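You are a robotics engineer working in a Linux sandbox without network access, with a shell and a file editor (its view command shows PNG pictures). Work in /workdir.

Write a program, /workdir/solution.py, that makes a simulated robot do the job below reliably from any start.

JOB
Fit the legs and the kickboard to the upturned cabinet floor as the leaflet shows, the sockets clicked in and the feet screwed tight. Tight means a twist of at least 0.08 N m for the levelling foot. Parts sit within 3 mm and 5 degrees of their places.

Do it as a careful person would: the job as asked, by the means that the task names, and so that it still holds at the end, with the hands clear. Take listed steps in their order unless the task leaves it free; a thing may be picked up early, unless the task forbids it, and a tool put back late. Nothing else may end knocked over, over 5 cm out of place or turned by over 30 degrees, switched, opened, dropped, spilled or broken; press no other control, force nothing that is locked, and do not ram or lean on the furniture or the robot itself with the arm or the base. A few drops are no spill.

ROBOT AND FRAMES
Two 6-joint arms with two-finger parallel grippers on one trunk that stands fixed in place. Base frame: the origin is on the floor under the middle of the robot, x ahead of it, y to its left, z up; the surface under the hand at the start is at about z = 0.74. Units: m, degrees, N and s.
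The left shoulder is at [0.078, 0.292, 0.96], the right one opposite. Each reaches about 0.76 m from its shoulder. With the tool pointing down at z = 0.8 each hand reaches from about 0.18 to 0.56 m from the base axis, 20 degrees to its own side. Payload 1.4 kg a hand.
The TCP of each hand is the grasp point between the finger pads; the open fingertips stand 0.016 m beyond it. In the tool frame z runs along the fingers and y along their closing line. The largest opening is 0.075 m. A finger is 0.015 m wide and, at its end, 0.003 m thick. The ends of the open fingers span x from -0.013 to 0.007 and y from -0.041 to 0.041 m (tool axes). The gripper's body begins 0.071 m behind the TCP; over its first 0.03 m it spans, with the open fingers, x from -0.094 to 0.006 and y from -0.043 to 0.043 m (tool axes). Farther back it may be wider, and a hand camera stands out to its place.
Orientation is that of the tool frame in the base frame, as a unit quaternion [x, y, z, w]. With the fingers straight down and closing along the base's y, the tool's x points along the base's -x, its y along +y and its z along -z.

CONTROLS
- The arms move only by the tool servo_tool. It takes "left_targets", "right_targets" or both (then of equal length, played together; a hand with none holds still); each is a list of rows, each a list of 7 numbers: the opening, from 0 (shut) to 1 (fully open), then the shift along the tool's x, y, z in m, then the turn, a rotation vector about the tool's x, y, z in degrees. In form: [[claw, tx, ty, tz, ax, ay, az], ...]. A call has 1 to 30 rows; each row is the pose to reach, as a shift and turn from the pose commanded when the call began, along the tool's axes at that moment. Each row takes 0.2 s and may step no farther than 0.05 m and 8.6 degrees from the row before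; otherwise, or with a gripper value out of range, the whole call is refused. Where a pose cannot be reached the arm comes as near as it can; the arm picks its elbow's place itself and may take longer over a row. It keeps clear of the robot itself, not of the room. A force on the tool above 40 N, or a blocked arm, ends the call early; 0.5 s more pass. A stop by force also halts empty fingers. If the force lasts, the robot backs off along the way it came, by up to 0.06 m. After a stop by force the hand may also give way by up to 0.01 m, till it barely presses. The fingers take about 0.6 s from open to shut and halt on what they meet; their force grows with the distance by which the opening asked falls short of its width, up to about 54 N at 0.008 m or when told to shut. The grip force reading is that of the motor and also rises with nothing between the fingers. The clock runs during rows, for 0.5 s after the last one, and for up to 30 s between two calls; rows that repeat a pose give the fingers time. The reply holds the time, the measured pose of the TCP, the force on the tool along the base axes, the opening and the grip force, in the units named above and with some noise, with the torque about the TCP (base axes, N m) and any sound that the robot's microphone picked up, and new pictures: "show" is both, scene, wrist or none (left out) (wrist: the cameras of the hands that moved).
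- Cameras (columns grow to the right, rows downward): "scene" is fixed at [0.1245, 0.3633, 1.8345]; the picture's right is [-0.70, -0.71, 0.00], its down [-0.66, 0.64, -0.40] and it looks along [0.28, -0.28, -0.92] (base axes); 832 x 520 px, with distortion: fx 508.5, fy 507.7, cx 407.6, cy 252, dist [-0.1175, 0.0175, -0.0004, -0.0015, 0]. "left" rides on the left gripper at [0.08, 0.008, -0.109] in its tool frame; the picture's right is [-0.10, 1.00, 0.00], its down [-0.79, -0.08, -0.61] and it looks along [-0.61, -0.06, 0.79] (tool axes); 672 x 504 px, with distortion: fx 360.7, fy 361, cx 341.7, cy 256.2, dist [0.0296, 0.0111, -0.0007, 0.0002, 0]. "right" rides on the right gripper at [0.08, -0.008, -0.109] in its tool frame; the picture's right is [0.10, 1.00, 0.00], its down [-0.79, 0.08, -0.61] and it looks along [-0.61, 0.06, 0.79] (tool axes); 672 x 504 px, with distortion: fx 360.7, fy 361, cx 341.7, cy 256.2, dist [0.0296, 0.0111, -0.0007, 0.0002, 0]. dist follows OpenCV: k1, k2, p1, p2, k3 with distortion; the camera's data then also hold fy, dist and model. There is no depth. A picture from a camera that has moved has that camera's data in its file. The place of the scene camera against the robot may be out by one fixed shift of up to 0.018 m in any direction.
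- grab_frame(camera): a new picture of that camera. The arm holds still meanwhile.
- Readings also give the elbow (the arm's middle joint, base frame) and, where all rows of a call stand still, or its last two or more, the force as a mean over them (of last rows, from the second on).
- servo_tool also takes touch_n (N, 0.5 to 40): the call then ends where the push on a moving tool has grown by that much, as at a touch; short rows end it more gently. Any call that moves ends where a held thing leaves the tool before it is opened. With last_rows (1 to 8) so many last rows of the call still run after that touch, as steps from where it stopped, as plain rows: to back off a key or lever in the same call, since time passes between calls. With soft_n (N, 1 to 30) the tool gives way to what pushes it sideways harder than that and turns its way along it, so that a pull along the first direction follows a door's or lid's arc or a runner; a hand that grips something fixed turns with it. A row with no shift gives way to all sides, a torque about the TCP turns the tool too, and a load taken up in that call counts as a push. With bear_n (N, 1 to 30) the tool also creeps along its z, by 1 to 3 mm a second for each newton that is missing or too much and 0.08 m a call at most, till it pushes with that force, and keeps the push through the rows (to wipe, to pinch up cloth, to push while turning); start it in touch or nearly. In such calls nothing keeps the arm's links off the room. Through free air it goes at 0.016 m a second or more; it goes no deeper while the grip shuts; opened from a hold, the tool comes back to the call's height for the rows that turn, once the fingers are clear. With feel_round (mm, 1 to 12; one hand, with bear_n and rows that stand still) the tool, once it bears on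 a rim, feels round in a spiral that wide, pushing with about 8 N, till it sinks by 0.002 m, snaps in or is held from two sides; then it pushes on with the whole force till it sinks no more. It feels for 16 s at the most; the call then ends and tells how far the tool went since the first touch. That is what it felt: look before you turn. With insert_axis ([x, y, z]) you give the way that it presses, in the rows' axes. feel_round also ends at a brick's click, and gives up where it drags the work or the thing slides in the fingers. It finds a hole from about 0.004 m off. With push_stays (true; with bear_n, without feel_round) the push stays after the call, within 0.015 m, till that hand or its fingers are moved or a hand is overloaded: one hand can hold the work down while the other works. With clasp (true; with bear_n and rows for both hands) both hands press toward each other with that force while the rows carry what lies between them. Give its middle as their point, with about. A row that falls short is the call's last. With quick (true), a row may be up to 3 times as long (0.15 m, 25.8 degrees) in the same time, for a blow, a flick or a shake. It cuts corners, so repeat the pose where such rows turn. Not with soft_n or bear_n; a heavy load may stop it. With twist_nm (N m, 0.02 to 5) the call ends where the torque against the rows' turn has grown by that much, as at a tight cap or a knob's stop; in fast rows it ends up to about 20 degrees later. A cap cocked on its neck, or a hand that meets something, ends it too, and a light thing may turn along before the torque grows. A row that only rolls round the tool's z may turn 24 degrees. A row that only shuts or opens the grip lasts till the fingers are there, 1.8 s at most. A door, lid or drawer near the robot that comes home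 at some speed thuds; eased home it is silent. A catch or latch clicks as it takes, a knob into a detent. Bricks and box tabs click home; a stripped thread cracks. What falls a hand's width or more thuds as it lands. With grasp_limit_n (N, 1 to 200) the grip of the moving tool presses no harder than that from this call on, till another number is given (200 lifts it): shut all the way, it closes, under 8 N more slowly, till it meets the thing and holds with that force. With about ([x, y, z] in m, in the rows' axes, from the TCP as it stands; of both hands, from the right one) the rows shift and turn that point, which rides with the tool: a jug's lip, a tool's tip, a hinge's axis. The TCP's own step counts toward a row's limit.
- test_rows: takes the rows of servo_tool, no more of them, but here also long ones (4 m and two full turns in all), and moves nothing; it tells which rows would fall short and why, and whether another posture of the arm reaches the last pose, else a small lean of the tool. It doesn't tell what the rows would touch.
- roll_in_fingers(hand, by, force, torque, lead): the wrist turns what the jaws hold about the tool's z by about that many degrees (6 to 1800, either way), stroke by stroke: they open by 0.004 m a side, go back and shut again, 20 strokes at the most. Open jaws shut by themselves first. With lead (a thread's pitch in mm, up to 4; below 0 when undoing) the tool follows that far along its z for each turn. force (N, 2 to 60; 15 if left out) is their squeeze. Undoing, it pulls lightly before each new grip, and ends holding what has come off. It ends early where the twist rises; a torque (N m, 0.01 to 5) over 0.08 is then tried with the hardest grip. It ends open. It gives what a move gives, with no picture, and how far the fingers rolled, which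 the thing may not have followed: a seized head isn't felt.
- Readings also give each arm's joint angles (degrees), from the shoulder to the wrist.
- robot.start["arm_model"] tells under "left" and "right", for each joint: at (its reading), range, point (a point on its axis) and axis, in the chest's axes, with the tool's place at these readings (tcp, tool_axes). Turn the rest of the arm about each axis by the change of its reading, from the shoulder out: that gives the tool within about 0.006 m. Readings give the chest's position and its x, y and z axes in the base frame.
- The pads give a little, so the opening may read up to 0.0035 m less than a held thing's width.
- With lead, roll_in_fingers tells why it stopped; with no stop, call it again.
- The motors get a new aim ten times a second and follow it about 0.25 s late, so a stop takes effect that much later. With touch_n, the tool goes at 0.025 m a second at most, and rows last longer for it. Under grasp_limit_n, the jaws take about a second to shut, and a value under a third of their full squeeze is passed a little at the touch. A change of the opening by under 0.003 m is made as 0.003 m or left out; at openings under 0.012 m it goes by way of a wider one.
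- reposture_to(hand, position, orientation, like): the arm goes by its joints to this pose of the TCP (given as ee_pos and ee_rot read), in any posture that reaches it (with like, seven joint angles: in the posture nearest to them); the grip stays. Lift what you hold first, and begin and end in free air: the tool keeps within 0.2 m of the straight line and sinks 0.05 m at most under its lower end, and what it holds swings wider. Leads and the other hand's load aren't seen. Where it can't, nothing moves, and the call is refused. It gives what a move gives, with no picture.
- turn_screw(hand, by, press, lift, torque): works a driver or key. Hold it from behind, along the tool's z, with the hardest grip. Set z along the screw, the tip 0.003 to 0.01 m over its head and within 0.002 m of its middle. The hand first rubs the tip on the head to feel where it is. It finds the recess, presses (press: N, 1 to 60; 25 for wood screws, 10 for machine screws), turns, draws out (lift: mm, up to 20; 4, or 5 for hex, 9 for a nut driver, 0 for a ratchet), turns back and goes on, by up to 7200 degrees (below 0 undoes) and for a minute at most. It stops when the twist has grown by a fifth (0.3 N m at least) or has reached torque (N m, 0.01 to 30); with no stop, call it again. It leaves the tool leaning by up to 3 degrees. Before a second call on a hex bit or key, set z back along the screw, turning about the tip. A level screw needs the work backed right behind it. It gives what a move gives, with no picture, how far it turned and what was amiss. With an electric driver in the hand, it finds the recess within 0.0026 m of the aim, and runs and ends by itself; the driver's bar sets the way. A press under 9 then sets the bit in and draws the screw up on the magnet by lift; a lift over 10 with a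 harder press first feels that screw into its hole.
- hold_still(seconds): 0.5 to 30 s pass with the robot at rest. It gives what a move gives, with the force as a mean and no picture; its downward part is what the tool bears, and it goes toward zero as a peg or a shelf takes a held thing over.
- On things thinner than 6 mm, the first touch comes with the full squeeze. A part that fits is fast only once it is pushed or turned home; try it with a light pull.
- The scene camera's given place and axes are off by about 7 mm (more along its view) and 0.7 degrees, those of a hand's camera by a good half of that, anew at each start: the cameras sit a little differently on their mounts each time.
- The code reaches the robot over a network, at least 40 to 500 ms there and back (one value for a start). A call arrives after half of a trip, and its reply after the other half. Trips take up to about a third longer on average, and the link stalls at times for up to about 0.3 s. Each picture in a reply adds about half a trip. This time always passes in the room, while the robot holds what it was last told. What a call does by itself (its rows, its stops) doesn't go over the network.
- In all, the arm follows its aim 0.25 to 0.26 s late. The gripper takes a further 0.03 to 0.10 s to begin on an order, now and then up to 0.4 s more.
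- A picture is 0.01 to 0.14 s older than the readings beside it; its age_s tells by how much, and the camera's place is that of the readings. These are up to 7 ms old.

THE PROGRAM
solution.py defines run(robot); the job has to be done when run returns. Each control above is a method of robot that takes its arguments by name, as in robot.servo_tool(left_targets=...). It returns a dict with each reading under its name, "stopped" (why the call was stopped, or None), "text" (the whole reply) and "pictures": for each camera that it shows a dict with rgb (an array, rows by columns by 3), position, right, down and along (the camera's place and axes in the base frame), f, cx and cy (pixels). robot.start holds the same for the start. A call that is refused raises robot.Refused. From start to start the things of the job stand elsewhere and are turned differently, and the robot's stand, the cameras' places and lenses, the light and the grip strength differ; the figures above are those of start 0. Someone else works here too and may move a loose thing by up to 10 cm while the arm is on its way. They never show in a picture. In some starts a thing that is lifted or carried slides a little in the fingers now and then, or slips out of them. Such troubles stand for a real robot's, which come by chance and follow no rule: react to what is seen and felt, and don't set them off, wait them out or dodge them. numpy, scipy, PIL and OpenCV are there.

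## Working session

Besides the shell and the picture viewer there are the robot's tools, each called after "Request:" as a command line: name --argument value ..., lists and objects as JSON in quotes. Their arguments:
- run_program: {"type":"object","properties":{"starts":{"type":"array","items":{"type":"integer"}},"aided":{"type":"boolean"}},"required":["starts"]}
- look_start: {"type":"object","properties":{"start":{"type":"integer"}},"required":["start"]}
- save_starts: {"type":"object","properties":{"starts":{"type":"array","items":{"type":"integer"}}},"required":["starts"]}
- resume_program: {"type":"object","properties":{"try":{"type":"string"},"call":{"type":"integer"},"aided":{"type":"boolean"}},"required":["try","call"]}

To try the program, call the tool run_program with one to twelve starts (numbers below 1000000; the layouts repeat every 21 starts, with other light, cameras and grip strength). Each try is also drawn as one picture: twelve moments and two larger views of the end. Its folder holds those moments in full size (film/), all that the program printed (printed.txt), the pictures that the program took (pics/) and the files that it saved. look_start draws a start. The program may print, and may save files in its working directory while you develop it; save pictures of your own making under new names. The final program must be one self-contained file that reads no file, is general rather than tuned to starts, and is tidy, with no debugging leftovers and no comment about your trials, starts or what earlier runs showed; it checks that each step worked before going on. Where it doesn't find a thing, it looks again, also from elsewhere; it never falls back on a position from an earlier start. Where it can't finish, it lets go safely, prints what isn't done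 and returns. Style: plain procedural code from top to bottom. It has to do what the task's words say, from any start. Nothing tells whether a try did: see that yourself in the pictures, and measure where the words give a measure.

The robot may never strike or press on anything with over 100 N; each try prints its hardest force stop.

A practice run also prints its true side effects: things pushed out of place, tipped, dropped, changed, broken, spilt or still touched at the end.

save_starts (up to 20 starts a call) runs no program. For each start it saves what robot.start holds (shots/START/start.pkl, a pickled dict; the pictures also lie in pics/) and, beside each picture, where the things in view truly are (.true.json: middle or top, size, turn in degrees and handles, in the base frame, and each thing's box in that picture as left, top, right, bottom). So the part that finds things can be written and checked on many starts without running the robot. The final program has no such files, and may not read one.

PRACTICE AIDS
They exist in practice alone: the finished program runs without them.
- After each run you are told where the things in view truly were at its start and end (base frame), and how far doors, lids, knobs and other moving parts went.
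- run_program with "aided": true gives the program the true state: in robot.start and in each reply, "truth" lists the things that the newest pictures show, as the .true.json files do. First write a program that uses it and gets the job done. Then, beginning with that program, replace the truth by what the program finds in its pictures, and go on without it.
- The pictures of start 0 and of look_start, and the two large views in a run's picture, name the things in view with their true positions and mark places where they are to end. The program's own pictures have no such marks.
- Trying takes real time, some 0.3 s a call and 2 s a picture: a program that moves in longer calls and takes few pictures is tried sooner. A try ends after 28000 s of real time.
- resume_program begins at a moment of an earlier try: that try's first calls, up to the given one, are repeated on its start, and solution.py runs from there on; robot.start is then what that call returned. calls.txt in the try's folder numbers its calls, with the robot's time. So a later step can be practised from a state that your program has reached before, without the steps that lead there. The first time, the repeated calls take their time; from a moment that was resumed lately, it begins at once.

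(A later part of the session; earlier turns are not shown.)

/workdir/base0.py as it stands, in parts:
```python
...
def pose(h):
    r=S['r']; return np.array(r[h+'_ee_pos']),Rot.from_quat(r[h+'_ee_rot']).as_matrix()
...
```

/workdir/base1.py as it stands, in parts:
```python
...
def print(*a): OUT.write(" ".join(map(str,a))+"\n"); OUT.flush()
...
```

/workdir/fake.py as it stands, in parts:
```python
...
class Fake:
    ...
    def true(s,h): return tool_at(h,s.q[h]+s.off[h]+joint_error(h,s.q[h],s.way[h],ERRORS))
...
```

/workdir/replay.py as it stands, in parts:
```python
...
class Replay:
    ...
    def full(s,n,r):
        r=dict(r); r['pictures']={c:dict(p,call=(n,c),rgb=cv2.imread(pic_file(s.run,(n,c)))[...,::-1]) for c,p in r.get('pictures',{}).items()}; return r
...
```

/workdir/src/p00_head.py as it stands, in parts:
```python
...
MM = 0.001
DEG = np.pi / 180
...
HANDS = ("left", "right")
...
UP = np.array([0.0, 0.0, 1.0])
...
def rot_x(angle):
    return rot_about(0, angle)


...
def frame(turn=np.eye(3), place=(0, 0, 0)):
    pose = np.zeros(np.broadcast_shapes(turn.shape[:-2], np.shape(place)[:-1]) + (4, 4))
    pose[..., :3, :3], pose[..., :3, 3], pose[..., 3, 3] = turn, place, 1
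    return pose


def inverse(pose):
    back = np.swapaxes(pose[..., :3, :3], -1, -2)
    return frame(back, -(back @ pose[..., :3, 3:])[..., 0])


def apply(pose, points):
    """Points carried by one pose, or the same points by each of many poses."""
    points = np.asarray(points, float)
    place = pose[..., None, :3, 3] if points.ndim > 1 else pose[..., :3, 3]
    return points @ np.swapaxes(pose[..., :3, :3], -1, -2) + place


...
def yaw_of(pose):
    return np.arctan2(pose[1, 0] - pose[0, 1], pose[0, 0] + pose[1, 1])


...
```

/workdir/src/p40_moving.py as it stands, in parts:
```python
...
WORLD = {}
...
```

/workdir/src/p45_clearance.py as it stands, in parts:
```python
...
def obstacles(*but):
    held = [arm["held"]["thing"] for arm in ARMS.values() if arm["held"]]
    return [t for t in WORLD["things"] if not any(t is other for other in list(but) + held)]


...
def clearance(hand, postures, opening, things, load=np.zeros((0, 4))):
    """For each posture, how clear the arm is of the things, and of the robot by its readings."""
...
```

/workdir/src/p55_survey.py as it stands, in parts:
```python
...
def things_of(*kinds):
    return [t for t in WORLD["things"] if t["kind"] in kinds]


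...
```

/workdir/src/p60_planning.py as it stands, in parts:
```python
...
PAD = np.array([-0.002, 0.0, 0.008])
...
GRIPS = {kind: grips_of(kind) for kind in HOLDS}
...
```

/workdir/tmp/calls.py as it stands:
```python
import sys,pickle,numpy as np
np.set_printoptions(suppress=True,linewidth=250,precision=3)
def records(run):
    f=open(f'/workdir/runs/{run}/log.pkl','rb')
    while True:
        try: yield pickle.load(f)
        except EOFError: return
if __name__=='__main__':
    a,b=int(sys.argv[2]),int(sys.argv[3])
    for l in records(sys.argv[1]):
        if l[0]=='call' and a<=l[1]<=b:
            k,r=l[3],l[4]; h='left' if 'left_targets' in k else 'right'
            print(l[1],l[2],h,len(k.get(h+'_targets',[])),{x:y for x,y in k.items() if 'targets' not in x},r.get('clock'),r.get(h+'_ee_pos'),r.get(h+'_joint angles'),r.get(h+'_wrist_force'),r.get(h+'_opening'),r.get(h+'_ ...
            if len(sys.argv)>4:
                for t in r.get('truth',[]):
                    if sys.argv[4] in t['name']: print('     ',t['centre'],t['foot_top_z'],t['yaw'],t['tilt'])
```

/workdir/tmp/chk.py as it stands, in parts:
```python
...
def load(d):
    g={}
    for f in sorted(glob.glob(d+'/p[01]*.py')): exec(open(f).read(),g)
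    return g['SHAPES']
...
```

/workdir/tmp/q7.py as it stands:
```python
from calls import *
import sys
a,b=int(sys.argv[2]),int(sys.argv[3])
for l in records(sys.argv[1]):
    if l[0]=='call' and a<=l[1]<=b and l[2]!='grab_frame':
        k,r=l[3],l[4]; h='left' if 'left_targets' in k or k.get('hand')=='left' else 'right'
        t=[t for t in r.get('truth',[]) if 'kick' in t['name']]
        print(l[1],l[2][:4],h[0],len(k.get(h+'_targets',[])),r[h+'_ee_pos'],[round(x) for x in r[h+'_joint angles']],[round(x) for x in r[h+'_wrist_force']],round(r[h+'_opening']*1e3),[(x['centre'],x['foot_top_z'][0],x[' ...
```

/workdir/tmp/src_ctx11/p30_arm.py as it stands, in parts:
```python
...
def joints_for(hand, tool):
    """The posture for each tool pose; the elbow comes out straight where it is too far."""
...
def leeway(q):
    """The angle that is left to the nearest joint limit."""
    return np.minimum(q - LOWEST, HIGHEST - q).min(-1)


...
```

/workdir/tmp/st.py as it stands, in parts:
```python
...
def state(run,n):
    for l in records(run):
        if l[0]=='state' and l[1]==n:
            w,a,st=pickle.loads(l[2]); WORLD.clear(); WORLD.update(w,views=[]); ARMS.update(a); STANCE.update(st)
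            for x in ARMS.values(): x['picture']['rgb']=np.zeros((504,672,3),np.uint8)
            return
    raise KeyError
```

```bash
cd /workdir/tmp; export OMP_NUM_THREADS=1 OPENBLAS_NUM_THREADS=1; python3 q7.py 037_start7 738 850 | cut -c1-200 | head -120
```

```text
739 serv l 17 [0.5181, 0.0345, 0.9753] [36, 51, 0, 36, 68, 114, 15] [-5, 5, -2] 45 [([0.659, 0.08, 0.803], 0.746, -90.0, 0)]  []
740 serv l 7 [0.5251, 0.0227, 0.9761] [37, 53, 0, 32, 67, 116, 20] [-4, 4, -1] 45 [([0.659, 0.08, 0.803], 0.746, -90.0, 0)]  []
741 serv l 20 [0.6498, 0.1092, 0.9143] [11, 55, 0, 50, 39, 51, -78] [2, 0, 3] 45 [([0.659, 0.08, 0.803], 0.746, -90.0, 0)]  []
742 repo l 0 [0.65, 0.108, 0.9152] [11, 55, 0, 50, 39, 51, -78] [1, 0, 0] 45 [([0.659, 0.08, 0.803], 0.746, -90.0, 0)]  []
743 serv l 3 [0.6504, 0.1103, 0.9106] [11, 56, 0, 50, 39, 50, -79] [-10, 0, 0] 45 [([0.659, 0.08, 0.803], 0.746, -90.0, 0)]  []
744 serv l 7 [0.6466, 0.1039, 0.8777] [12, 58, 0, 51, 38, 52, -78] [-4, 2, 2] 45 [([0.659, 0.08, 0.803], 0.746, -90.0, 0)]  []
745 serv l 6 [0.6501, 0.1116, 0.9022] [11, 57, 0, 49, 40, 50, -79] [2, -1, -4] 45 [([0.659, 0.08, 0.803], 0.746, -90.0, 0)]  []
746 serv l 7 [0.6485, 0.1043, 0.8846] [12, 58, 0, 50, 38, 52, -77] [0, 1, 3] 45 [([0.659, 0.08, 0.803], 0.746, -90.0, 0)]  []
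747 serv l 9 [0.6519, 0.0943, 0.8561] [13, 61, 0, 52, 33, 52, -76] [-4, 1, 2] 45 [([0.659, 0.08, 0.803], 0.746, -90.0, 0)]  []
748 serv l 6 [0.6474, 0.0914, 0.8558] [13, 61, 0, 52, 34, 51, -75] [-1, 1, 3] 20 [([0.651, 0.077, 0.803], 0.745, -90.0, 10)]  []
749 serv l 7 [0.6452, 0.0914, 0.8726] [13, 60, 0, 47, 40, 53, -76] [-7, -1, -14] 18 [([0.65, 0.075, 0.808], 0.741, -90.0, 11)]  []
750 serv l 6 [0.6451, 0.0912, 0.8728] [14, 60, 0, 47, 40, 53, -76] [-6, -1, -14] 18 [([0.65, 0.075, 0.808], 0.741, -89.0, 11)]  []
751 serv l 18 [0.6398, 0.0911, 0.8728] [13, 72, 0, 23, 59, 52, -75] [17, -7, -14] 16 [([0.649, 0.075, 0.808], 0.741, -89.0, 11)]  []
752 serv r 26 [0.4697, 0.074, 0.9674] [46, 35, 0, 69, 34, 110, 32] [-1, -2, 2] 75 [([0.649, 0.075, 0.808], 0.741, -89.0, 11)]  []
754 repo l 0 [0.6436, 0.0905, 0.8728] [13, 72, 0, 22, 58, 52, -75] [11, 0, 0] 16 [([0.649, 0.075, 0.808], 0.742, -89.0, 11)]  []
755 serv l 12 [0.6429, 0.0913, 0.8716] [13, 62, 0, 43, 43, 51, -75] [-8, 1, -2] 17 [([0.649, 0.075, 0.808], 0.742, -89.0, 12)] : the force on the tool passed i []
756 serv l 9 [0.6437, 0.0916, 0.8744] [13, 66, 0, 35, 50, 52, -75] [-10, 1, -14] 17 [([0.649, 0.075, 0.809], 0.741, -89.0, 12)]  []
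757 serv r 25 [0.2944, -0.4643, 1.3052] [-37, -21, 0, 70, 58, 86, -1] [2, 1, 4] 75 [([0.649, 0.075, 0.809], 0.741, -89.0, 12)]  []
758 serv l 30 [0.6425, 0.0906, 0.8737] [14, 63, 0, 41, 46, 52, -75] [-10, 2, -5] 17 [([0.649, 0.075, 0.809], 0.741, -89.0, 12)] ): the arm was blocked; the comm []
759 serv l 3 [0.6424, 0.0902, 0.873] [14, 63, 0, 41, 45, 52, -75] [2, 0, 0] 17 [([0.649, 0.075, 0.809], 0.741, -89.0, 12)] : the force on the tool changed  []
760 serv l 4 [0.6425, 0.0905, 0.8729] [14, 63, 0, 41, 46, 52, -75] [-4, 1, 0] 45 [([0.657, 0.078, 0.804], 0.746, -90.0, 2)]  []
761 serv l 8 [0.6463, 0.0895, 0.9193] [14, 65, 0, 28, 56, 52, -75] [-6, 1, -1] 45 [([0.659, 0.078, 0.804], 0.746, -90.0, 0)]  []
762 serv l 17 [0.4547, 0.4275, 1.2397] [-20, 4, 0, 58, 58, 78, -26] [3, 1, 6] 45 [([0.659, 0.078, 0.803], 0.746, -90.0, 0)]  []
763 serv l 9 [0.2751, 0.4596, 1.2885] [-36, -25, 0, 74, 59, 91, -2] [2, -1, 5] 45 [([0.659, 0.078, 0.803], 0.746, -90.0, 0)]  []
764 serv r 16 [0.278, -0.4885, 1.0479] [-32, -15, 0, 105, 65, 90, -72] [-1, -1, 2] 75 [([0.659, 0.078, 0.803], 0.746, -90.0, 0)]  []
765 serv r 4 [0.2725, -0.4863, 1.0333] [-32, -15, 0, 108, 65, 90, -76] [-1, 0, 1] 75 [([0.659, 0.078, 0.803], 0.746, -90.0, 0)]  []
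766 serv r 16 [0.3428, -0.2169, 0.9953] [10, -9, 0, 111, 62, 65, -85] [1, -1, 3] 75 [([0.659, 0.078, 0.803], 0.746, -90.0, 0)]  []
767 serv r 10 [0.388, -0.346, 0.9832] [-19, 8, 0, 97, 75, 54, -110] [-5, 4, -2] 75 [([0.659, 0.078, 0.803], 0.746, -90.0, 0)]  []
768 serv r 12 [0.3485, -0.5016, 0.9873] [-46, 18, 0, 84, 82, 52, -98] [-3, 6, -3] 75 [([0.659, 0.078, 0.803], 0.746, -90.0, 0)]  []
769 serv r 13 [0.1124, -0.6386, 0.9895] [-90, 12, 0, 89, 78, 58, -101] [0, -7, 2] 75 [([0.659, 0.078, 0.803], 0.746, -90.0, 0)]  []
770 serv r 18 [0.3893, -0.3345, 0.9832] [-17, -10, 0, 120, 35, 63, -20] [4, -4, 2] 75 [([0.659, 0.078, 0.803], 0.746, -90.0, 0)]  []
771 serv r 15 [0.2336, -0.1154, 0.996] [51, -16, 0, 115, 58, 93, -14] [4, 3, 2] 75 [([0.659, 0.078, 0.803], 0.746, -90.0, 0)]  []
772 serv r 20 [0.2868, -0.2555, 1.027] [14, -35, 0, 124, 53, 102, 33] [2, 3, 3] 75 [([0.659, 0.078, 0.803], 0.746, -90.0, 0)]  []
773 serv r 10 [0.2895, -0.2954, 0.9987] [3, -43, 0, 136, 45, 105, 51] [3, -2, 3] 75 [([0.659, 0.078, 0.803], 0.746, -90.0, 0)]  []
774 serv r 11 [0.4231, -0.3828, 1.0322] [-10, 8, 0, 85, 66, 109, 58] [-6, 1, -4] 75 [([0.659, 0.078, 0.803], 0.746, -90.0, 0)]  []
775 serv r 13 [0.3698, -0.1241, 1.0137] [32, 12, 0, 83, 79, 109, 98] [2, -1, 2] 75 [([0.659, 0.078, 0.803], 0.746, -90.0, 0)]  []
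776 serv r 18 [0.299, -0.4662, 1.3109] [-37, -21, 0, 69, 56, 87, 1] [2, 2, 1] 75 [([0.659, 0.078, 0.803], 0.746, -90.0, 0)]  []
777 serv l 18 [0.2148, 0.4352, 0.9987] [-24, -8, 0, 110, 78, 107, -18] [0, 2, 0] 74 [([0.659, 0.078, 0.803], 0.746, -90.0, 0)]  []
778 serv l 15 [0.2708, 0.2021, 0.9899] [28, -20, 0, 119, 58, 93, -4] [3, -1, 2] 74 [([0.659, 0.078, 0.803], 0.746, -90.0, 0)]  []
779 serv l 17 [0.2452, 0.1567, 1.0216] [48, -19, 0, 112, 74, 119, 86] [0, 5, -4] 74 [([0.659, 0.078, 0.803], 0.746, -90.0, 0)]  []
780 serv l 13 [0.4047, 0.3761, 0.9629] [-6, 7, 0, 102, 57, 117, 76] [-5, -1, -2] 74 [([0.659, 0.078, 0.803], 0.746, -90.0, 0)]  []
781 serv l 13 [0.4228, 0.1189, 0.966] [38, 24, 0, 82, 65, 132, 69] [-5, 6, -3] 74 [([0.659, 0.078, 0.803], 0.746, -90.0, 0)]  []
782 serv l 15 [0.4037, 0.1964, 1.0029] [24, 19, 0, 77, 74, 98, -25] [0, -1, -4] 74 [([0.659, 0.078, 0.803], 0.746, -90.0, 0)]  []
783 serv l 11 [0.4219, 0.2098, 1.0258] [16, 16, 0, 75, 79, 79, -80] [0, -1, -4] 74 [([0.659, 0.078, 0.803], 0.746, -90.0, 0)]  []
784 serv l 19 [0.1212, 0.5376, 0.9635] [-73, -2, 0, 109, 78, 79, -96] [2, 5, 2] 74 [([0.659, 0.078, 0.803], 0.746, -90.0, 0)]  []
785 serv l 12 [0.295, 0.4368, 0.9713] [-43, -6, 0, 113, 70, 55, -106] [2, 6, 2] 74 [([0.659, 0.078, 0.803], 0.746, -90.0, 0)]  []
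786 serv l 18 [0.0992, 0.5012, 0.976] [-98, -8, 0, 116, 80, 53, -79] [0, 4, 0] 74 [([0.659, 0.078, 0.803], 0.746, -90.0, 0)]  []
787 serv l 15 [0.4409, 0.4976, 0.986] [-38, 14, 0, 94, 38, 60, -11] [-6, -4, -2] 74 [([0.659, 0.078, 0.803], 0.746, -90.0, 0)]  []
788 serv l 21 [0.6142, 0.085, 0.9403] [26, 54, 0, 42, 46, 114, 20] [-10, 5, -3] 45 [([0.659, 0.078, 0.803], 0.746, -90.0, 0)]  []
789 serv l 18 [0.6433, 0.1113, 0.9334] [13, 56, 0, 42, 47, 57, -68] [-13, 2, -2] 45 [([0.659, 0.078, 0.803], 0.746, -90.0, 0)]  []
790 serv l 5 [0.6506, 0.1082, 0.9117] [11, 55, 0, 50, 39, 51, -78] [2, -1, 3] 45 [([0.659, 0.078, 0.803], 0.746, -90.0, 0)]  []
791 repo l 0 [0.6509, 0.1074, 0.9125] [12, 55, 0, 50, 39, 51, -78] [6, -2, 1] 45 [([0.659, 0.078, 0.803], 0.746, -90.0, 0)]  []
792 serv l 3 [0.6504, 0.1083, 0.9103] [11, 56, 0, 49, 39, 50, -78] [-12, 0, 0] 45 [([0.659, 0.078, 0.803], 0.746, -90.0, 0)]  []
793 serv l 7 [0.6479, 0.1026, 0.8818] [12, 58, 0, 50, 38, 52, -77] [0, 1, 3] 45 [([0.659, 0.078, 0.803], 0.746, -90.0, 0)]  []
794 serv l 8 [0.6536, 0.0905, 0.8575] [13, 62, 0, 50, 34, 52, -76] [-13, 3, 0] 45 [([0.659, 0.078, 0.803], 0.746, -90.0, 0)]  []
795 serv l 6 [0.6555, 0.0891, 0.8603] [13, 61, 0, 50, 33, 52, -76] [-9, 2, 2] 22 [([0.656, 0.077, 0.804], 0.745, -90.0, 4)]  []
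796 serv l 10 [0.6654, 0.082, 0.9238] [14, 59, 0, 42, 39, 52, -76] [0, 0, -1] 0 [([0.66, 0.077, 0.804], 0.746, -90.0, 0)] : the held thing left the tool;  []
797 serv l 4 [0.6654, 0.0817, 0.9237] [14, 59, 0, 42, 39, 52, -76] [-2, 0, -1] 45 [([0.66, 0.077, 0.803], 0.746, -90.0, 0)]  []
798 serv l 8 [0.6674, 0.0824, 0.9679] [14, 64, 0, 23, 52, 52, -76] [-9, 2, 0] 45 [([0.66, 0.077, 0.803], 0.746, -90.0, 0)]  []
799 serv l 17 [0.435, 0.435, 1.2616] [-22, 0, 0, 59, 57, 79, -23] [3, 1, 6] 45 [([0.66, 0.077, 0.803], 0.746, -90.0, 0)]  []
800 serv l 8 [0.2757, 0.461, 1.2899] [-36, -25, 0, 74, 59, 91, -2] [1, -1, 4] 45 [([0.66, 0.077, 0.803], 0.746, -90.0, 0)]  []
801 serv r 15 [0.2275, -0.4995, 0.9916] [-64, -9, 0, 112, 61, 68, -1] [1, 2, 1] 75 [([0.66, 0.077, 0.803], 0.746, -90.0, 0)]  []
802 serv r 15 [0.2665, -0.592, 0.9716] [-57, 11, 0, 94, 65, 71, -83] [-4, 4, -3] 75 [([0.66, 0.077, 0.803], 0.746, -90.0, 0)]  []
803 serv r 4 [0.2705, -0.5966, 0.9698] [-56, 12, 0, 94, 66, 72, -90] [-4, 4, -3] 75 [([0.66, 0.077, 0.803], 0.746, -90.0, 0)]  []
804 serv r 9 [0.3347, -0.4733, 1.026] [-30, 1, 0, 93, 73, 80, -87] [4, -5, 2] 75 [([0.66, 0.077, 0.803], 0.746, -90.0, 0)]  []
805 serv r 9 [0.3948, -0.3457, 1.0092] [-10, 4, 0, 94, 69, 70, -80] [1, -2, 3] 75 [([0.66, 0.077, 0.803], 0.746, -90.0, 0)]  []
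806 serv r 11 [0.4641, -0.2749, 0.9762] [-8, 30, 0, 70, 85, 48, -108] [-8, 1, -3] 75 [([0.66, 0.077, 0.803], 0.746, -90.0, 0)]  []
807 serv r 18 [0.3504, -0.5869, 0.9613] [-59, 14, 0, 102, 42, 40, -69] [2, -6, 1] 75 [([0.66, 0.077, 0.803], 0.746, -90.0, 0)]  []
808 serv r 14 [0.2774, -0.3169, 1.0443] [-7, -39, 0, 122, 60, 74, -57] [2, -3, 4] 75 [([0.66, 0.077, 0.803], 0.746, -90.0, 0)]  []
809 serv r 17 [0.291, -0.3258, 1.0311] [-12, -26, 0, 115, 61, 88, 20] [-3, 1, -4] 75 [([0.66, 0.077, 0.803], 0.746, -90.0, 0)]  []
810 serv r 12 [0.3241, -0.3434, 1.0248] [-12, -19, 0, 113, 63, 100, 75] [-4, 1, -4] 75 [([0.66, 0.077, 0.803], 0.746, -90.0, 0)]  []
811 serv r 12 [0.2662, -0.1497, 0.9953] [40, -7, 0, 107, 76, 110, 86] [-2, -4, 0] 75 [([0.66, 0.077, 0.803], 0.746, -90.0, 0)]  []
812 serv r 10 [0.276, -0.0944, 0.9829] [56, 4, 0, 102, 73, 127, 81] [-2, -4, -2] 75 [([0.66, 0.077, 0.803], 0.746, -90.0, 0)]  []
813 serv r 19 [0.2996, -0.4686, 1.2995] [-37, -20, 0, 70, 57, 88, 1] [2, 2, -2] 75 [([0.66, 0.077, 0.803], 0.746, -90.0, 0)]  []
814 serv l 15 [0.3554, 0.2827, 1.0038] [10, -17, 0, 118, 44, 101, -4] [0, 2, 3] 75 [([0.66, 0.077, 0.803], 0.746, -90.0, 0)]  []
815 serv l 16 [0.2928, 0.4102, 0.9849] [-22, -30, 0, 131, 44, 106, 50] [4, 0, 3] 75 [([0.66, 0.077, 0.803], 0.746, -90.0, 0)]  []
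816 serv l 6 [0.2763, 0.4317, 0.9804] [-29, -32, 0, 134, 44, 107, 60] [4, 0, 2] 75 [([0.66, 0.077, 0.803], 0.746, -90.0, 0)]  []
817 serv l 14 [0.2408, 0.1662, 0.9898] [39, -16, 0, 116, 68, 104, 49] [-2, 3, -5] 75 [([0.66, 0.077, 0.803], 0.746, -90.0, 0)]  []
818 serv l 8 [0.1658, 0.1153, 0.9973] [63, -10, 0, 109, 77, 104, 45] [1, 5, -4] 75 [([0.66, 0.077, 0.803], 0.746, -90.0, 0)]  []
819 serv l 15 [0.361, 0.1947, 0.9901] [30, -2, 0, 107, 63, 125, 92] [-4, 2, -3] 75 [([0.66, 0.077, 0.803], 0.746, -90.0, 0)]  []
820 serv l 7 [0.4064, 0.2512, 0.996] [21, 0, 0, 106, 59, 131, 106] [-5, 2, -2] 75 [([0.66, 0.077, 0.803], 0.746, -90.0, 0)]  []
821 serv l 14 [0.3341, 0.229, 0.9787] [21, -1, 0, 106, 63, 109, 30] [1, 1, -3] 75 [([0.66, 0.077, 0.803], 0.746, -90.0, 0)]  []
822 serv l 13 [0.3247, 0.2195, 0.9856] [22, -3, 0, 106, 67, 86, -53] [1, -1, -4] 75 [([0.66, 0.077, 0.803], 0.746, -90.0, 0)]  []
823 serv l 9 [0.3332, 0.1941, 0.99] [22, -4, 0, 106, 69, 76, -88] [0, 2, -3] 75 [([0.66, 0.077, 0.803], 0.746, -90.0, 0)]  []
824 serv l 11 [0.3587, 0.3694, 1.0419] [-15, -7, 0, 99, 72, 72, -96] [1, -1, -4] 75 [([0.66, 0.077, 0.803], 0.746, -90.0, 0)]  []
825 serv l 13 [0.2709, 0.6101, 0.9965] [-63, 8, 0, 94, 65, 60, -103] [-2, -6, -3] 75 [([0.66, 0.077, 0.803], 0.746, -90.0, 0)]  []
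826 serv l 10 [0.1941, 0.4855, 0.9809] [-47, -19, 0, 120, 66, 86, -70] [1, 4, 3] 75 [([0.66, 0.077, 0.803], 0.746, -90.0, 0)]  []
827 serv l 11 [0.2432, 0.398, 0.959] [-51, -26, 0, 133, 60, 48, -72] [2, 2, 2] 75 [([0.66, 0.077, 0.803], 0.746, -90.0, 0)]  []
828 serv l 11 [0.4416, 0.4773, 0.9908] [-31, 13, 0, 91, 46, 66, -38] [-6, -3, -2] 75 [([0.66, 0.077, 0.803], 0.746, -90.0, 0)]  []
829 serv l 15 [0.5531, 0.1365, 0.9809] [19, 28, 0, 75, 37, 98, 18] [-8, 4, -3] 45 [([0.66, 0.077, 0.803], 0.746, -90.0, 0)]  []
830 serv l 18 [0.6435, 0.1119, 0.9203] [12, 54, 0, 50, 40, 54, -70] [-13, 1, -3] 45 [([0.66, 0.077, 0.803], 0.746, -90.0, 0)]  []
831 serv l 4 [0.6507, 0.1078, 0.9157] [11, 55, 0, 49, 39, 50, -78] [-2, 0, 2] 45 [([0.66, 0.077, 0.803], 0.746, -90.0, 0)]  []
832 repo l 0 [0.6504, 0.1065, 0.9164] [11, 55, 0, 49, 39, 50, -78] [5, 0, 1] 45 [([0.66, 0.077, 0.803], 0.746, -90.0, 0)]  []
833 serv l 3 [0.6513, 0.109, 0.9125] [11, 56, 0, 48, 40, 49, -79] [-9, -1, -1] 45 [([0.66, 0.077, 0.803], 0.746, -90.0, 0)]  []
834 serv l 7 [0.6493, 0.1019, 0.8846] [12, 58, 0, 49, 38, 51, -78] [2, 1, 2] 45 [([0.66, 0.077, 0.803], 0.746, -90.0, 0)]  []
835 serv l 8 [0.6535, 0.0925, 0.8587] [13, 62, 0, 49, 35, 51, -76] [-11, 3, 0] 45 [([0.66, 0.077, 0.803], 0.746, -90.0, 0)]  []
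836 serv l 6 [0.6548, 0.0913, 0.8619] [13, 62, 0, 49, 34, 51, -76] [-3, 2, 2] 21 [([0.656, 0.077, 0.804], 0.745, -90.0, 5)]  []
837 serv l 10 [0.6447, 0.0926, 0.8801] [13, 61, 0, 43, 44, 52, -76] [2, -1, -6] 18 [([0.65, 0.076, 0.814], 0.75, -90.0, 11)]  []
838 serv l 6 [0.6388, 0.0926, 0.8782] [13, 61, 0, 43, 45, 52, -76] [2, 0, -6] 16 [([0.646, 0.076, 0.812], 0.748, -90.0, 15)]  []
839 serv l 16 [0.57, 0.0956, 0.8958] [13, 70, 0, 18, 80, 48, -70] [-5, 1, -4] 16 [([0.562, 0.08, 0.832], 0.768, -88.0, 4)]  []
840 serv r 28 [0.4402, 0.0715, 0.9657] [55, 28, 0, 90, 12, 127, 8] [0, 1, 3] 75 [([0.562, 0.08, 0.833], 0.768, -88.0, 4)]  []
842 repo l 0 [0.5722, 0.0947, 0.902] [13, 70, 0, 16, 81, 48, -71] [-3, 1, -2] 15 [([0.565, 0.079, 0.839], 0.775, -88.0, 3)]  []
843 serv l 8 [0.5721, 0.0995, 0.9485] [12, 72, 0, 3, 88, 46, -71] [6, 0, 0] 15 [([0.568, 0.079, 0.886], 0.825, -88.0, 2)]  []
844 serv l 10 [0.567, 0.0934, 0.8995] [14, 77, 0, 3, 88, 47, -70] [8, 1, 2] 15 [([0.559, 0.079, 0.836], 0.774, -88.0, 4)]  []
846 repo l 0 [0.5703, 0.0908, 0.8965] [14, 77, 0, 4, 86, 46, -70] [-2, 1, -4] 15 [([0.562, 0.075, 0.833], 0.773, -88.0, 3)]  []
847 serv l 5 [0.57, 0.0996, 0.9003] [12, 77, 0, 3, 88, 46, -72] [4, 0, -5] 15 [([0.561, 0.081, 0.836], 0.777, -89.0, 3)]  []
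848 serv l 7 [0.5673, 0.0972, 0.899] [13, 77, 0, 3, 88, 46, -72] [7, 1, 0] 15 [([0.559, 0.082, 0.836], 0.776, -89.0, 3)]  []
850 repo l 0 [0.5707, 0.0932, 0.891] [13, 79, 0, 2, 87, 45, -71] [11, 2, 16] 16 [([0.563, 0.077, 0.831], 0.772, -88.0, 3)]  []
```

```bash
cd /workdir/tmp; export OMP_NUM_THREADS=1 OPENBLAS_NUM_THREADS=1; cat > q8.py <<'E'
from calls import *
import sys
from scipy.spatial.transform import Rotation as R
import numpy as np
a=int(sys.argv[2]); n=0
for l in records(sys.argv[1]):
    if l[0]=='call' and a<=l[1] and l[2]!='grab_frame':
        k,r=l[3],l[4]; h='left' if 'left_targets' in k or k.get('hand')=='left' else 'right'
        if k.get('grasp_limit_n') and k['grasp_limit_n']<100: n=3; print()
        if n>0:
            n-=1
            t=[t for t in r.get('truth',[]) if 'kick' in t['name']]
            M=R.from_quat(r[h+'_ee_rot']).as_matrix()
            print(l[1],h[0],len(k.get(h+'_targets',[])),r[h+'_ee_pos'],[round(x) for x in r[h+'_joint angles']],'lean %.0f'%np.degrees(np.arcsin(M[2,1])),[round(x) for x in r[h+'_wrist_force']],round(r[h+'_opening']*1e3),r[h+'_grasp_force'],[(x['centre'],x['foot_top_z'][0],x['yaw'],x['tilt']) for x in t],(r['stopped'] or '')[28:50])
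E
python3 q8.py 034_start7 738 | cut -c1-200; python3 q8.py 037_start7 738 | cut -c1-200
```

```text
745 l 6 [0.6555, 0.0932, 0.8589] [13, 61, 0, 50, 34, 52, -76] lean 26 [-12, 2, 0] 23 8.7 [([0.655, 0.08, 0.804], 0.745, -90.0, 4)] 
746 l 10 [0.6678, 0.0905, 0.9261] [13, 59, 0, 42, 39, 52, -76] lean 31 [-1, 1, 0] 0 29.4 [([0.66, 0.082, 0.804], 0.746, -90.0, 1)] : the held thing left 
747 l 4 [0.6678, 0.0903, 0.926] [13, 59, 0, 42, 39, 52, -76] lean 31 [-3, 0, -1] 46 0.1 [([0.66, 0.082, 0.803], 0.746, -90.0, 0)] 

783 l 6 [0.6551, 0.0963, 0.8597] [12, 61, 0, 50, 34, 52, -77] lean 26 [-9, 2, 1] 22 5.6 [([0.655, 0.082, 0.804], 0.745, -90.0, 4)] 
784 l 10 [0.6674, 0.0935, 0.9221] [12, 58, 0, 44, 38, 51, -77] lean 31 [0, 0, 0] 0 6.5 [([0.66, 0.084, 0.804], 0.746, -90.0, 0)] : the held thing left 
785 l 4 [0.6674, 0.0933, 0.9221] [12, 58, 0, 44, 38, 51, -77] lean 31 [-2, 0, 0] 46 0.1 [([0.659, 0.084, 0.803], 0.746, -90.0, 0)] 

820 l 6 [0.6545, 0.0882, 0.8594] [14, 61, 0, 51, 32, 53, -75] lean 26 [-6, 3, 2] 22 15.6 [([0.655, 0.083, 0.804], 0.745, -90.0, 4)] 
821 l 7 [0.663, 0.0858, 0.9262] [14, 58, 0, 44, 38, 52, -75] lean 30 [1, 0, -2] 1 0.0 [([0.658, 0.085, 0.804], 0.746, -90.0, 1)] : the held thing left 
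822 l 4 [0.663, 0.0863, 0.9252] [14, 58, 0, 44, 38, 52, -75] lean 30 [-3, 1, 1] 45 0.0 [([0.659, 0.085, 0.803], 0.746, -90.0, 0)] 

856 l 6 [0.6586, 0.0859, 0.8617] [14, 62, 0, 48, 34, 53, -76] lean 27 [-3, 1, 1] 22 5.8 [([0.658, 0.085, 0.804], 0.746, -90.0, 2)] 
857 l 10 [0.6724, 0.0822, 0.9272] [14, 60, 0, 40, 38, 52, -76] lean 32 [1, 1, 0] 0 5.3 [([0.66, 0.086, 0.804], 0.746, -90.0, 0)] : the held thing left 
858 l 4 [0.6724, 0.082, 0.9271] [14, 60, 0, 40, 38, 52, -76] lean 32 [-3, 1, -2] 44 0.2 [([0.66, 0.086, 0.803], 0.746, -90.0, 0)] 

897 l 6 [0.6542, 0.1001, 0.8596] [12, 60, 0, 52, 33, 52, -77] lean 26 [-5, 1, 3] 22 7.1 [([0.655, 0.086, 0.804], 0.745, -90.0, 5)] 
898 l 7 [0.6646, 0.0985, 0.9276] [12, 58, 0, 43, 40, 52, -77] lean 31 [1, 0, 0] 0 10.2 [([0.658, 0.093, 0.804], 0.746, -90.0, 1)] : the held thing left 
899 l 4 [0.6645, 0.0983, 0.9275] [12, 58, 0, 43, 40, 52, -77] lean 31 [-2, 0, -1] 46 0.1 [([0.659, 0.093, 0.804], 0.746, -90.0, 0)] 

933 l 6 [0.6546, 0.1052, 0.8602] [12, 60, 0, 53, 32, 52, -78] lean 27 [-4, 0, 2] 22 0.1 [([0.655, 0.093, 0.804], 0.745, -90.0, 4)] 
934 l 7 [0.6686, 0.1024, 0.9203] [12, 57, 0, 47, 36, 52, -77] lean 32 [0, 0, 0] 0 0.1 [([0.661, 0.093, 0.804], 0.746, -90.0, 1)] : the held thing left 
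935 l 4 [0.6686, 0.1022, 0.9203] [12, 57, 0, 47, 36, 52, -77] lean 32 [-4, 1, -1] 45 0.0 [([0.66, 0.093, 0.803], 0.746, -90.0, 0)] 

970 l 6 [0.6551, 0.1179, 0.8596] [10, 60, 0, 52, 35, 51, -79] lean 26 [-4, 0, 1] 22 14.2 [([0.655, 0.093, 0.804], 0.745, -90.0, 4)] 
971 l 7 [0.6502, 0.1177, 0.8805] [10, 60, 0, 47, 42, 50, -79] lean 25 [0, -1, -7] 18 11.5 [([0.653, 0.097, 0.81], 0.739, -89.0, 7)] 
972 l 6 [0.6447, 0.1182, 0.8799] [10, 59, 0, 47, 43, 50, -79] lean 23 [-4, 1, -8] 17 43.5 [([0.651, 0.097, 0.809], 0.74, -90.0, 10)] 

748 l 6 [0.6474, 0.0914, 0.8558] [13, 61, 0, 52, 34, 51, -75] lean 24 [-1, 1, 3] 20 23.5 [([0.651, 0.077, 0.803], 0.745, -90.0, 10)] 
749 l 7 [0.6452, 0.0914, 0.8726] [13, 60, 0, 47, 40, 53, -76] lean 23 [-7, -1, -14] 18 22.3 [([0.65, 0.075, 0.808], 0.741, -90.0, 11)] 
750 l 6 [0.6451, 0.0912, 0.8728] [14, 60, 0, 47, 40, 53, -76] lean 23 [-6, -1, -14] 18 49.6 [([0.65, 0.075, 0.808], 0.741, -89.0, 11)] 

795 l 6 [0.6555, 0.0891, 0.8603] [13, 61, 0, 50, 33, 52, -76] lean 26 [-9, 2, 2] 22 22.6 [([0.656, 0.077, 0.804], 0.745, -90.0, 4)] 
796 l 10 [0.6654, 0.082, 0.9238] [14, 59, 0, 42, 39, 52, -76] lean 30 [0, 0, -1] 0 30.2 [([0.66, 0.077, 0.804], 0.746, -90.0, 0)] : the held thing left 
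797 l 4 [0.6654, 0.0817, 0.9237] [14, 59, 0, 42, 39, 52, -76] lean 30 [-2, 0, -1] 45 0.1 [([0.66, 0.077, 0.803], 0.746, -90.0, 0)] 

836 l 6 [0.6548, 0.0913, 0.8619] [13, 62, 0, 49, 34, 51, -76] lean 26 [-3, 2, 2] 21 25.4 [([0.656, 0.077, 0.804], 0.745, -90.0, 5)] 
837 l 10 [0.6447, 0.0926, 0.8801] [13, 61, 0, 43, 44, 52, -76] lean 23 [2, -1, -6] 18 22.7 [([0.65, 0.076, 0.814], 0.75, -90.0, 11)] 
838 l 6 [0.6388, 0.0926, 0.8782] [13, 61, 0, 43, 45, 52, -76] lean 21 [2, 0, -6] 16 50.0 [([0.646, 0.076, 0.812], 0.748, -90.0, 15)] 
```

```bash
cd /workdir/tmp; cat st.py; cat ../hooks.py | head -80; python3 - <<'E'
import json
t=json.load(open('/workdir/shots/7/pics/000_scene.true.json'))
for x in (t if isinstance(t,list) else t['things']): print({k:v for k,v in x.items() if k in('name','centre','yaw','size')})
E
```

```text
import sys; sys.path.insert(0,'/workdir'); sys.path.insert(0,'/workdir/tmp')
import dev as D
from dev import *
from calls import records
for _n in ('dbg','dbg_fit','dbg_arm','dbg_part','dbg_truth','dbg_plan','dbg_state','dbg_views','dbg_world'): setattr(D,_n,lambda *a:None)
def state(run,n):
    for l in records(run):
        if l[0]=='state' and l[1]==n:
            w,a,st=pickle.loads(l[2]); WORLD.clear(); WORLD.update(w,views=[]); ARMS.update(a); STANCE.update(st)
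            for x in ARMS.values(): x['picture']['rgb']=np.zeros((504,672,3),np.uint8)
            return
    raise KeyError
import pickle as _pk, time as _time, traceback as _tb, os as _os
np.set_printoptions(suppress=True,linewidth=250,precision=2)
cv2.setNumThreads(1)
_OUT=open('out.txt','w'); _LOG=open('log.pkl','wb'); _N=[0,0]; _os.makedirs('fits',exist_ok=True)
def dbg(*a):
    _OUT.write('%d %.0fs '%(_N[0],WORLD['reply']['clock'])+' '.join('%g'%round(x,2) if isinstance(x,float) else str(x) for x in a)+'\n'); _OUT.flush()
def mmd(step): return np.r_[np.asarray(step[:3])/MM,np.asarray(step[3:])/DEG].round(1)
_KNOWN=('_ee_pos','_ee_rot','_wrist_force','_mean force','_wrist_torque','_opening','_grasp_force','_joint angles','_elbow',' z of')
class _Proxy:
    def __init__(s,r):
        s.r=r; s.start=r.start; s.Refused=r.Refused
        _pk.dump(('start',{a:({c:{x:y for x,y in p.items() if x!='rgb'} for c,p in b.items()} if a=='pictures' else b) for a,b in r.start.items()}),_LOG)
    def __getattr__(s,name):
        def f(**k):
            r=getattr(s.r,name)(**k); _N[0]+=1
            for c,p in r.get('pictures',{}).items(): p['call']=(_N[0],c)
            slim={a:({c:{x:y for x,y in p.items() if x!='rgb'} for c,p in b.items()} if a=='pictures' else b) for a,b in r.items()}
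            _pk.dump(('call',_N[0],name,k,slim),_LOG); _LOG.flush()
            ex={a:b for a,b in r.items() if not a.endswith(_KNOWN) and a not in ('text','clock','truth','pictures','chest position','chest axes','stops so far') and b is not None}
            if ex: dbg('!',name,ex)
            return r
        return f
_make_view=make_view
def make_view(picture,pose,white):
    v=_make_view(picture,pose,white); v['call']=picture.get('call'); return v
def slim_view(v): return {k:x for k,x in v.items() if k!='rgb'}
def _draw(view,things,others,size=300):
    pts,n,c=visible_edges(view,list(things),list(others),2,2.0); U=project(view,pts)
    im=(255*np.clip(colours_of(view)*.85,0,1)**.6).astype(np.uint8)
    m=project(view,apply(things[0]['pose'],np.vstack([p['points'] for p in SHAPES[things[0]['kind']]]))); m=np.clip(m,0,im.shape[1::-1]); lo,hi=m.min(0),m.max(0); c=(lo+hi)/2; half=max(hi-lo)/2+15
    if half>150: size*=2
    scale=size/2/half; o=c-half
    im=cv2.warpAffine(im,np.array([[scale,0,-o[0]*scale],[0,scale,-o[1]*scale]]),(size,size),flags=cv2.INTER_CUBIC)
    for u in (U-o)*scale: cv2.circle(im,(int(u[0]*16),int(u[1]*16)),10,(255,0,0),-1,cv2.LINE_AA,4)
    return np.ascontiguousarray(im[::-1,::-1]) if view.get('hand') else im
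def dbg_fit(tag,views,things,others,fit):
    ch=fit['pose']@inverse(things[0]['pose']); placed=[{'kind':t['kind'],'pose':ch@t['pose']} for t in things]
    sd=np.sqrt(np.diag(np.linalg.inv(fit['info']+np.diag(spread(50,20)**-2.))))
    dbg('fit',tag,things[0]['kind'],'%.2f'%fit['share'],fit['count'],'d',mmd(step_between(things[0]['pose'],fit['pose'])),'sd',mmd(sd),'at',(fit['pose'][:3,3]/MM).round(1),'%.1f'%(yaw_of(fit['pose'])/DEG),'%.1f'%(tilt_of(fit['pose'])/DEG))
    _pk.dump(('fit',_N[0],tag,[slim_view(v) for v in views],[dict(t) for t in things],[dict(t) for t in others],fit),_LOG); _LOG.flush()
    _N[1]+=1; im=_draw(views[-1],placed,others); cv2.putText(im,'%d %s %.2f'%(_N[0],tag,fit['share']),(3,14),0,.45,(255,255,0),1)
    cv2.imwrite('fits/%04d_%03d_%s_%s.jpg'%(_N[0],_N[1],tag,things[0]['kind']),im[...,::-1])
def dbg_arm(tag,hand,goal=None):
    a=ARMS[hand]; r=WORLD['reply']; T=tool_now(hand)
    dbg(tag,hand[0],'tcp',(T[:3,3]/MM).round(1),*(['err',mmd(step_between(goal,T))] if goal is not None else []),'lag',((a['aim']-a['q'])/DEG).round(1),'F',np.round(r.get(hand+'_mean force',r[hand+'_wrist_force']),1),'T',r[hand+'_wrist_torque'],'o',round(a['opening']/MM,1),r[hand+'_grasp_force'])
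def dbg_state(tag=''):
    arms={h:dict(a,picture={k:v for k,v in a['picture'].items() if k!='rgb'}) for h,a in ARMS.items()}
    _pk.dump(('state',_N[0],_pk.dumps(({k:v for k,v in WORLD.items() if k not in ('robot','reply','views')},arms,STANCE)),tag),_LOG); _LOG.flush(); dbg('STATE',tag)
_STATE=None
def restore(robot):
    import base64
    w,a,st=_pk.loads(base64.b64decode(_STATE[1])); _N[0]=_STATE[0]; WORLD.update(w,robot=robot,reply=robot.start,views=[]); ARMS.update(a); STANCE.update(st)
    for x in ARMS.values(): x['picture']['rgb']=np.zeros((504,672,3),np.uint8)
    dbg('RESUMED')
def _logged(run):
    def wrapped(robot):
        t=_time.process_time()
        try: run(_Proxy(robot))
        except Exception: _OUT.write(_tb.format_exc()); print('CRASH',_tb.format_exc()[-100:])
        dbg_state(); _OUT.write('cpu %.0f s\n'%(_time.process_time()-t)); _OUT.flush()
    return wrapped
_KINDS={'cabinet leg':'leg','leg socket':'socket','levelling foot':'foot','plinth clip':'clip','cabinet floor':'floor','green kickboard':'board'}
def truth_things(reply):
    out=[]
    tr=reply['truth']
    for t in tr:
        k=_KINDS.get(t['name'])
        if not k: continue
        T=frame(rot_z(t['yaw']*DEG),[*t['centre'][:2],t['foot_top_z'][0]])
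        if k=='floor': T[2,3]=.756
        if k=='board': T=T@frame(place=(0,.0045,0))
        if k=='clip': T=T@frame(place=(0,-.0115,0))
        out.append({'kind':k,'pose':T,'tilt':t['tilt']})
    return out
def dbg_truth(kind,near,reply=None):
    r=reply or WORLD['reply']
    if 'truth' not in r: return
    c=[t for t in r['truth'] if _KINDS.get(t['name'])==kind]
    if c:
        t=min(c,key=lambda t:np.linalg.norm(np.array(t['centre'][:2])-near[:2])); dbg('   truth',kind,t['centre'],t['foot_top_z'],'yaw',t['yaw'],'tilt',t['tilt'])
{'name': 'cabinet floor', 'centre': [0.461, 0.073, 0.748], 'size': [0.34, 0.24, 0.016], 'yaw': -88.0}
{'name': 'cabinet leg', 'centre': [0.642, 0.311, 0.787], 'size': [0.032, 0.032, 0.095], 'yaw': -131.0}
{'name': 'cabinet leg', 'centre': [0.37, 0.417, 0.787], 'size': [0.032, 0.032, 0.095], 'yaw': -139.0}
{'name': 'cabinet leg', 'centre': [0.569, 0.35, 0.787], 'size': [0.032, 0.032, 0.095], 'yaw': -72.0}
{'name': 'cabinet leg', 'centre': [0.746, 0.228, 0.787], 'size': [0.032, 0.032, 0.095], 'yaw': -138.0}
{'name': 'plinth clip', 'centre': [0.453, -0.193, 0.748], 'size': [0.04, 0.055, 0.016], 'yaw': 89.0}
{'name': 'plinth clip', 'centre': [0.448, -0.324, 0.748], 'size': [0.04, 0.055, 0.016], 'yaw': -170.0}
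{'name': 'green kickboard', 'centre': [0.659, 0.08, 0.803], 'size': [0.34, 0.025, 0.115], 'yaw': -90.0}
{'name': 'leg socket', 'centre': [0.679, 0.423, 0.759], 'size': [0.058, 0.058, 0.038], 'yaw': 44.0}
{'name': 'levelling foot', 'centre': [0.337, -0.123, 0.772], 'size': [0.054, 0.054, 0.064], 'yaw': 25.0}
{'name': 'leg socket', 'centre': [0.387, 0.318, 0.759], 'size': [0.058, 0.058, 0.038], 'yaw': 163.0}
{'name': 'levelling foot', 'centre': [0.44, -0.112, 0.772], 'size': [0.054, 0.054, 0.064], 'yaw': -39.0}
{'name': 'leg socket', 'centre': [0.489, 0.329, 0.759], 'size': [0.058, 0.058, 0.038], 'yaw': -54.0}
{'name': 'levelling foot', 'centre': [0.546, -0.364, 0.772], 'size': [0.054, 0.054, 0.064], 'yaw': -10.0}
{'name': 'leg socket', 'centre': [0.508, 0.488, 0.759], 'size': [0.058, 0.058, 0.038], 'yaw': 60.0}
{'name': 'levelling foot', 'centre': [0.352, -0.282, 0.772], 'size': [0.054, 0.054, 0.064], 'yaw': -114.0}
```

```bash
cd /workdir; export OMP_NUM_THREADS=1 OPENBLAS_NUM_THREADS=1; cat build.py | head -30; cd tmp; cat > l7.py <<'E'
from st import *
state('034_start7',738)
b=things_of('board')[0]; pose=b['pose']; print(pose.round(3)); print([ (t['kind'],t['pose'][:3,3].round(3),round(yaw_of(t['pose'])/DEG)) for t in WORLD['things'] if t['kind'] in('leaflet','stand','floor','foot')])
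grips,costs=GRIPS['board']; side=np.sign(pose[0,1]); low,high=frame(place=.012*UP),frame(place=.1*UP)
for lean,extra in ((6,0),(8,0),(10,0),(6,4),(6,6),(6,9),(6,12),(6,18)):
    p=pose@low@frame(rot_x(side*lean*DEG))@inverse(low)@high@frame(rot_x(side*extra*DEG))@inverse(high)
    for hand in HANDS:
        tools=p@grips; q=joints_for(hand,tools); sh=apply(grips,PAD)[:,0]; pitch=np.arccos(-grips[:,2,2])/DEG
        ok=(leeway(q)>-8*DEG)&(q[:,2]>15*DEG)
        if not ok.any(): continue
        gap=np.full(len(q),-1.); gap[ok]=clearance(hand,q[ok],.045,obstacles(b))[0]
        out=[]
        for lim in (.021,.06,.2):
            m=ok&(np.abs(sh)<lim)&(gap>0)
            if m.any():
                i=np.nonzero(m)[0][q[m,2].argmax()]; out.append('sh %.0f pitch %.0f gap %.0f q %s'%(sh[i]/MM,pitch[i],gap[i]/MM,(q[i]/DEG).round().astype(int).tolist()))
            else: out.append('-')
        print(lean,extra,hand[0],' | '.join(out))
E
python3 l7.py
```

```text
import sys,glob,re,pickle,base64
# build.py release | build.py dev [extra.py ..] [RUN:CALL]
src=''.join(open(f).read() for f in sorted(glob.glob('/workdir/src/p*.py')))
if sys.argv[1]=='release':
    src=''.join(l for l in src.splitlines(True) if not l.rstrip().endswith('#D')).rstrip()+'\n'
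else:
    src+='\n'+open('/workdir/hooks.py').read()
    for a in sys.argv[2:]:
        if a.startswith('W:'):
            _,w,n=a.split(':'); src+='\n_STATE=(%d,%r)\n'%(int(n),base64.b64encode(open(f'/workdir/tmp/world{w}.pkl','rb').read()))
        elif ':' in a:
            run,n=a.split(':'); f=open(f'/workdir/runs/{run}/log.pkl','rb')
            while True:
                l=pickle.load(f)
                if l[0]=='state' and l[1]==int(n): break
            src+='\n_STATE=(%d,%r)\n'%(l[1],base64.b64encode(l[2]))
        else: src+='\n'+open(a).read()
    src+='\nrun=_logged(run)\n'
compile(src,'solution.py','exec'); open('/workdir/solution.py','w').write(src); print(len(src.splitlines()),'lines')
[[-0.012  1.     0.001  0.659]
 [-1.    -0.012 -0.004  0.071]
 [-0.004 -0.001  1.     0.745]
 [ 0.     0.     0.     1.   ]]
[('floor', array([0.458, 0.066, 0.756]), -89), ('stand', array([0.659, 0.07 , 0.74 ]), -91), ('leaflet', array([ 0.83, -0.11,  0.74]), 82), ('foot', array([0.508, 0.181, 0.826]), -89), ('foot', array([0.381, 0.18 , 0.826]), -89), ('foot', array([ 0.511, -0.049,  0.826]), -89), ('foot', array([ 0.384, -0.05 ,  0.826]), -89)]
6 0 r - | - | -
8 0 r - | - | -
10 0 r - | sh 50 pitch 75 gap 5 q [16, 80, 31, 16, 24, -44] | sh 110 pitch 72 gap 4 q [11, 77, 34, 30, 22, -58]
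6 4 r - | - | sh 110 pitch 72 gap 5 q [11, 82, 23, 36, 22, -58]
6 6 r - | sh 50 pitch 75 gap 5 q [16, 82, 27, 17, 24, -46] | sh 120 pitch 72 gap 5 q [10, 77, 32, 32, 22, -61]
6 9 r - | sh 50 pitch 75 gap 5 q [16, 78, 36, 11, 25, -47] | sh 120 pitch 72 gap 5 q [10, 74, 41, 25, 23, -62]
6 12 l sh -20 pitch 45 gap 55 q [12, 71, 29, 52, 49, -76] | sh -40 pitch 54 gap 52 q [8, 71, 34, 49, 39, -79] | sh -40 pitch 54 gap 52 q [8, 71, 34, 49, 39, -79]
6 12 r - | sh 50 pitch 75 gap 6 q [16, 76, 41, 7, 25, -49] | sh 130 pitch 72 gap 5 q [9, 71, 47, 21, 22, -64]
6 18 l sh -20 pitch 45 gap 49 q [12, 61, 51, 35, 51, -76] | sh -60 pitch 48 gap 42 q [7, 61, 53, 37, 45, -81] | sh -150 pitch 27 gap 44 q [4, 57, 54, 44, 64, -86]
6 18 r - | sh 50 pitch 75 gap 6 q [17, 73, 50, -2, 27, -52] | sh 150 pitch 60 gap 39 q [10, 62, 57, 23, 35, -73]
```

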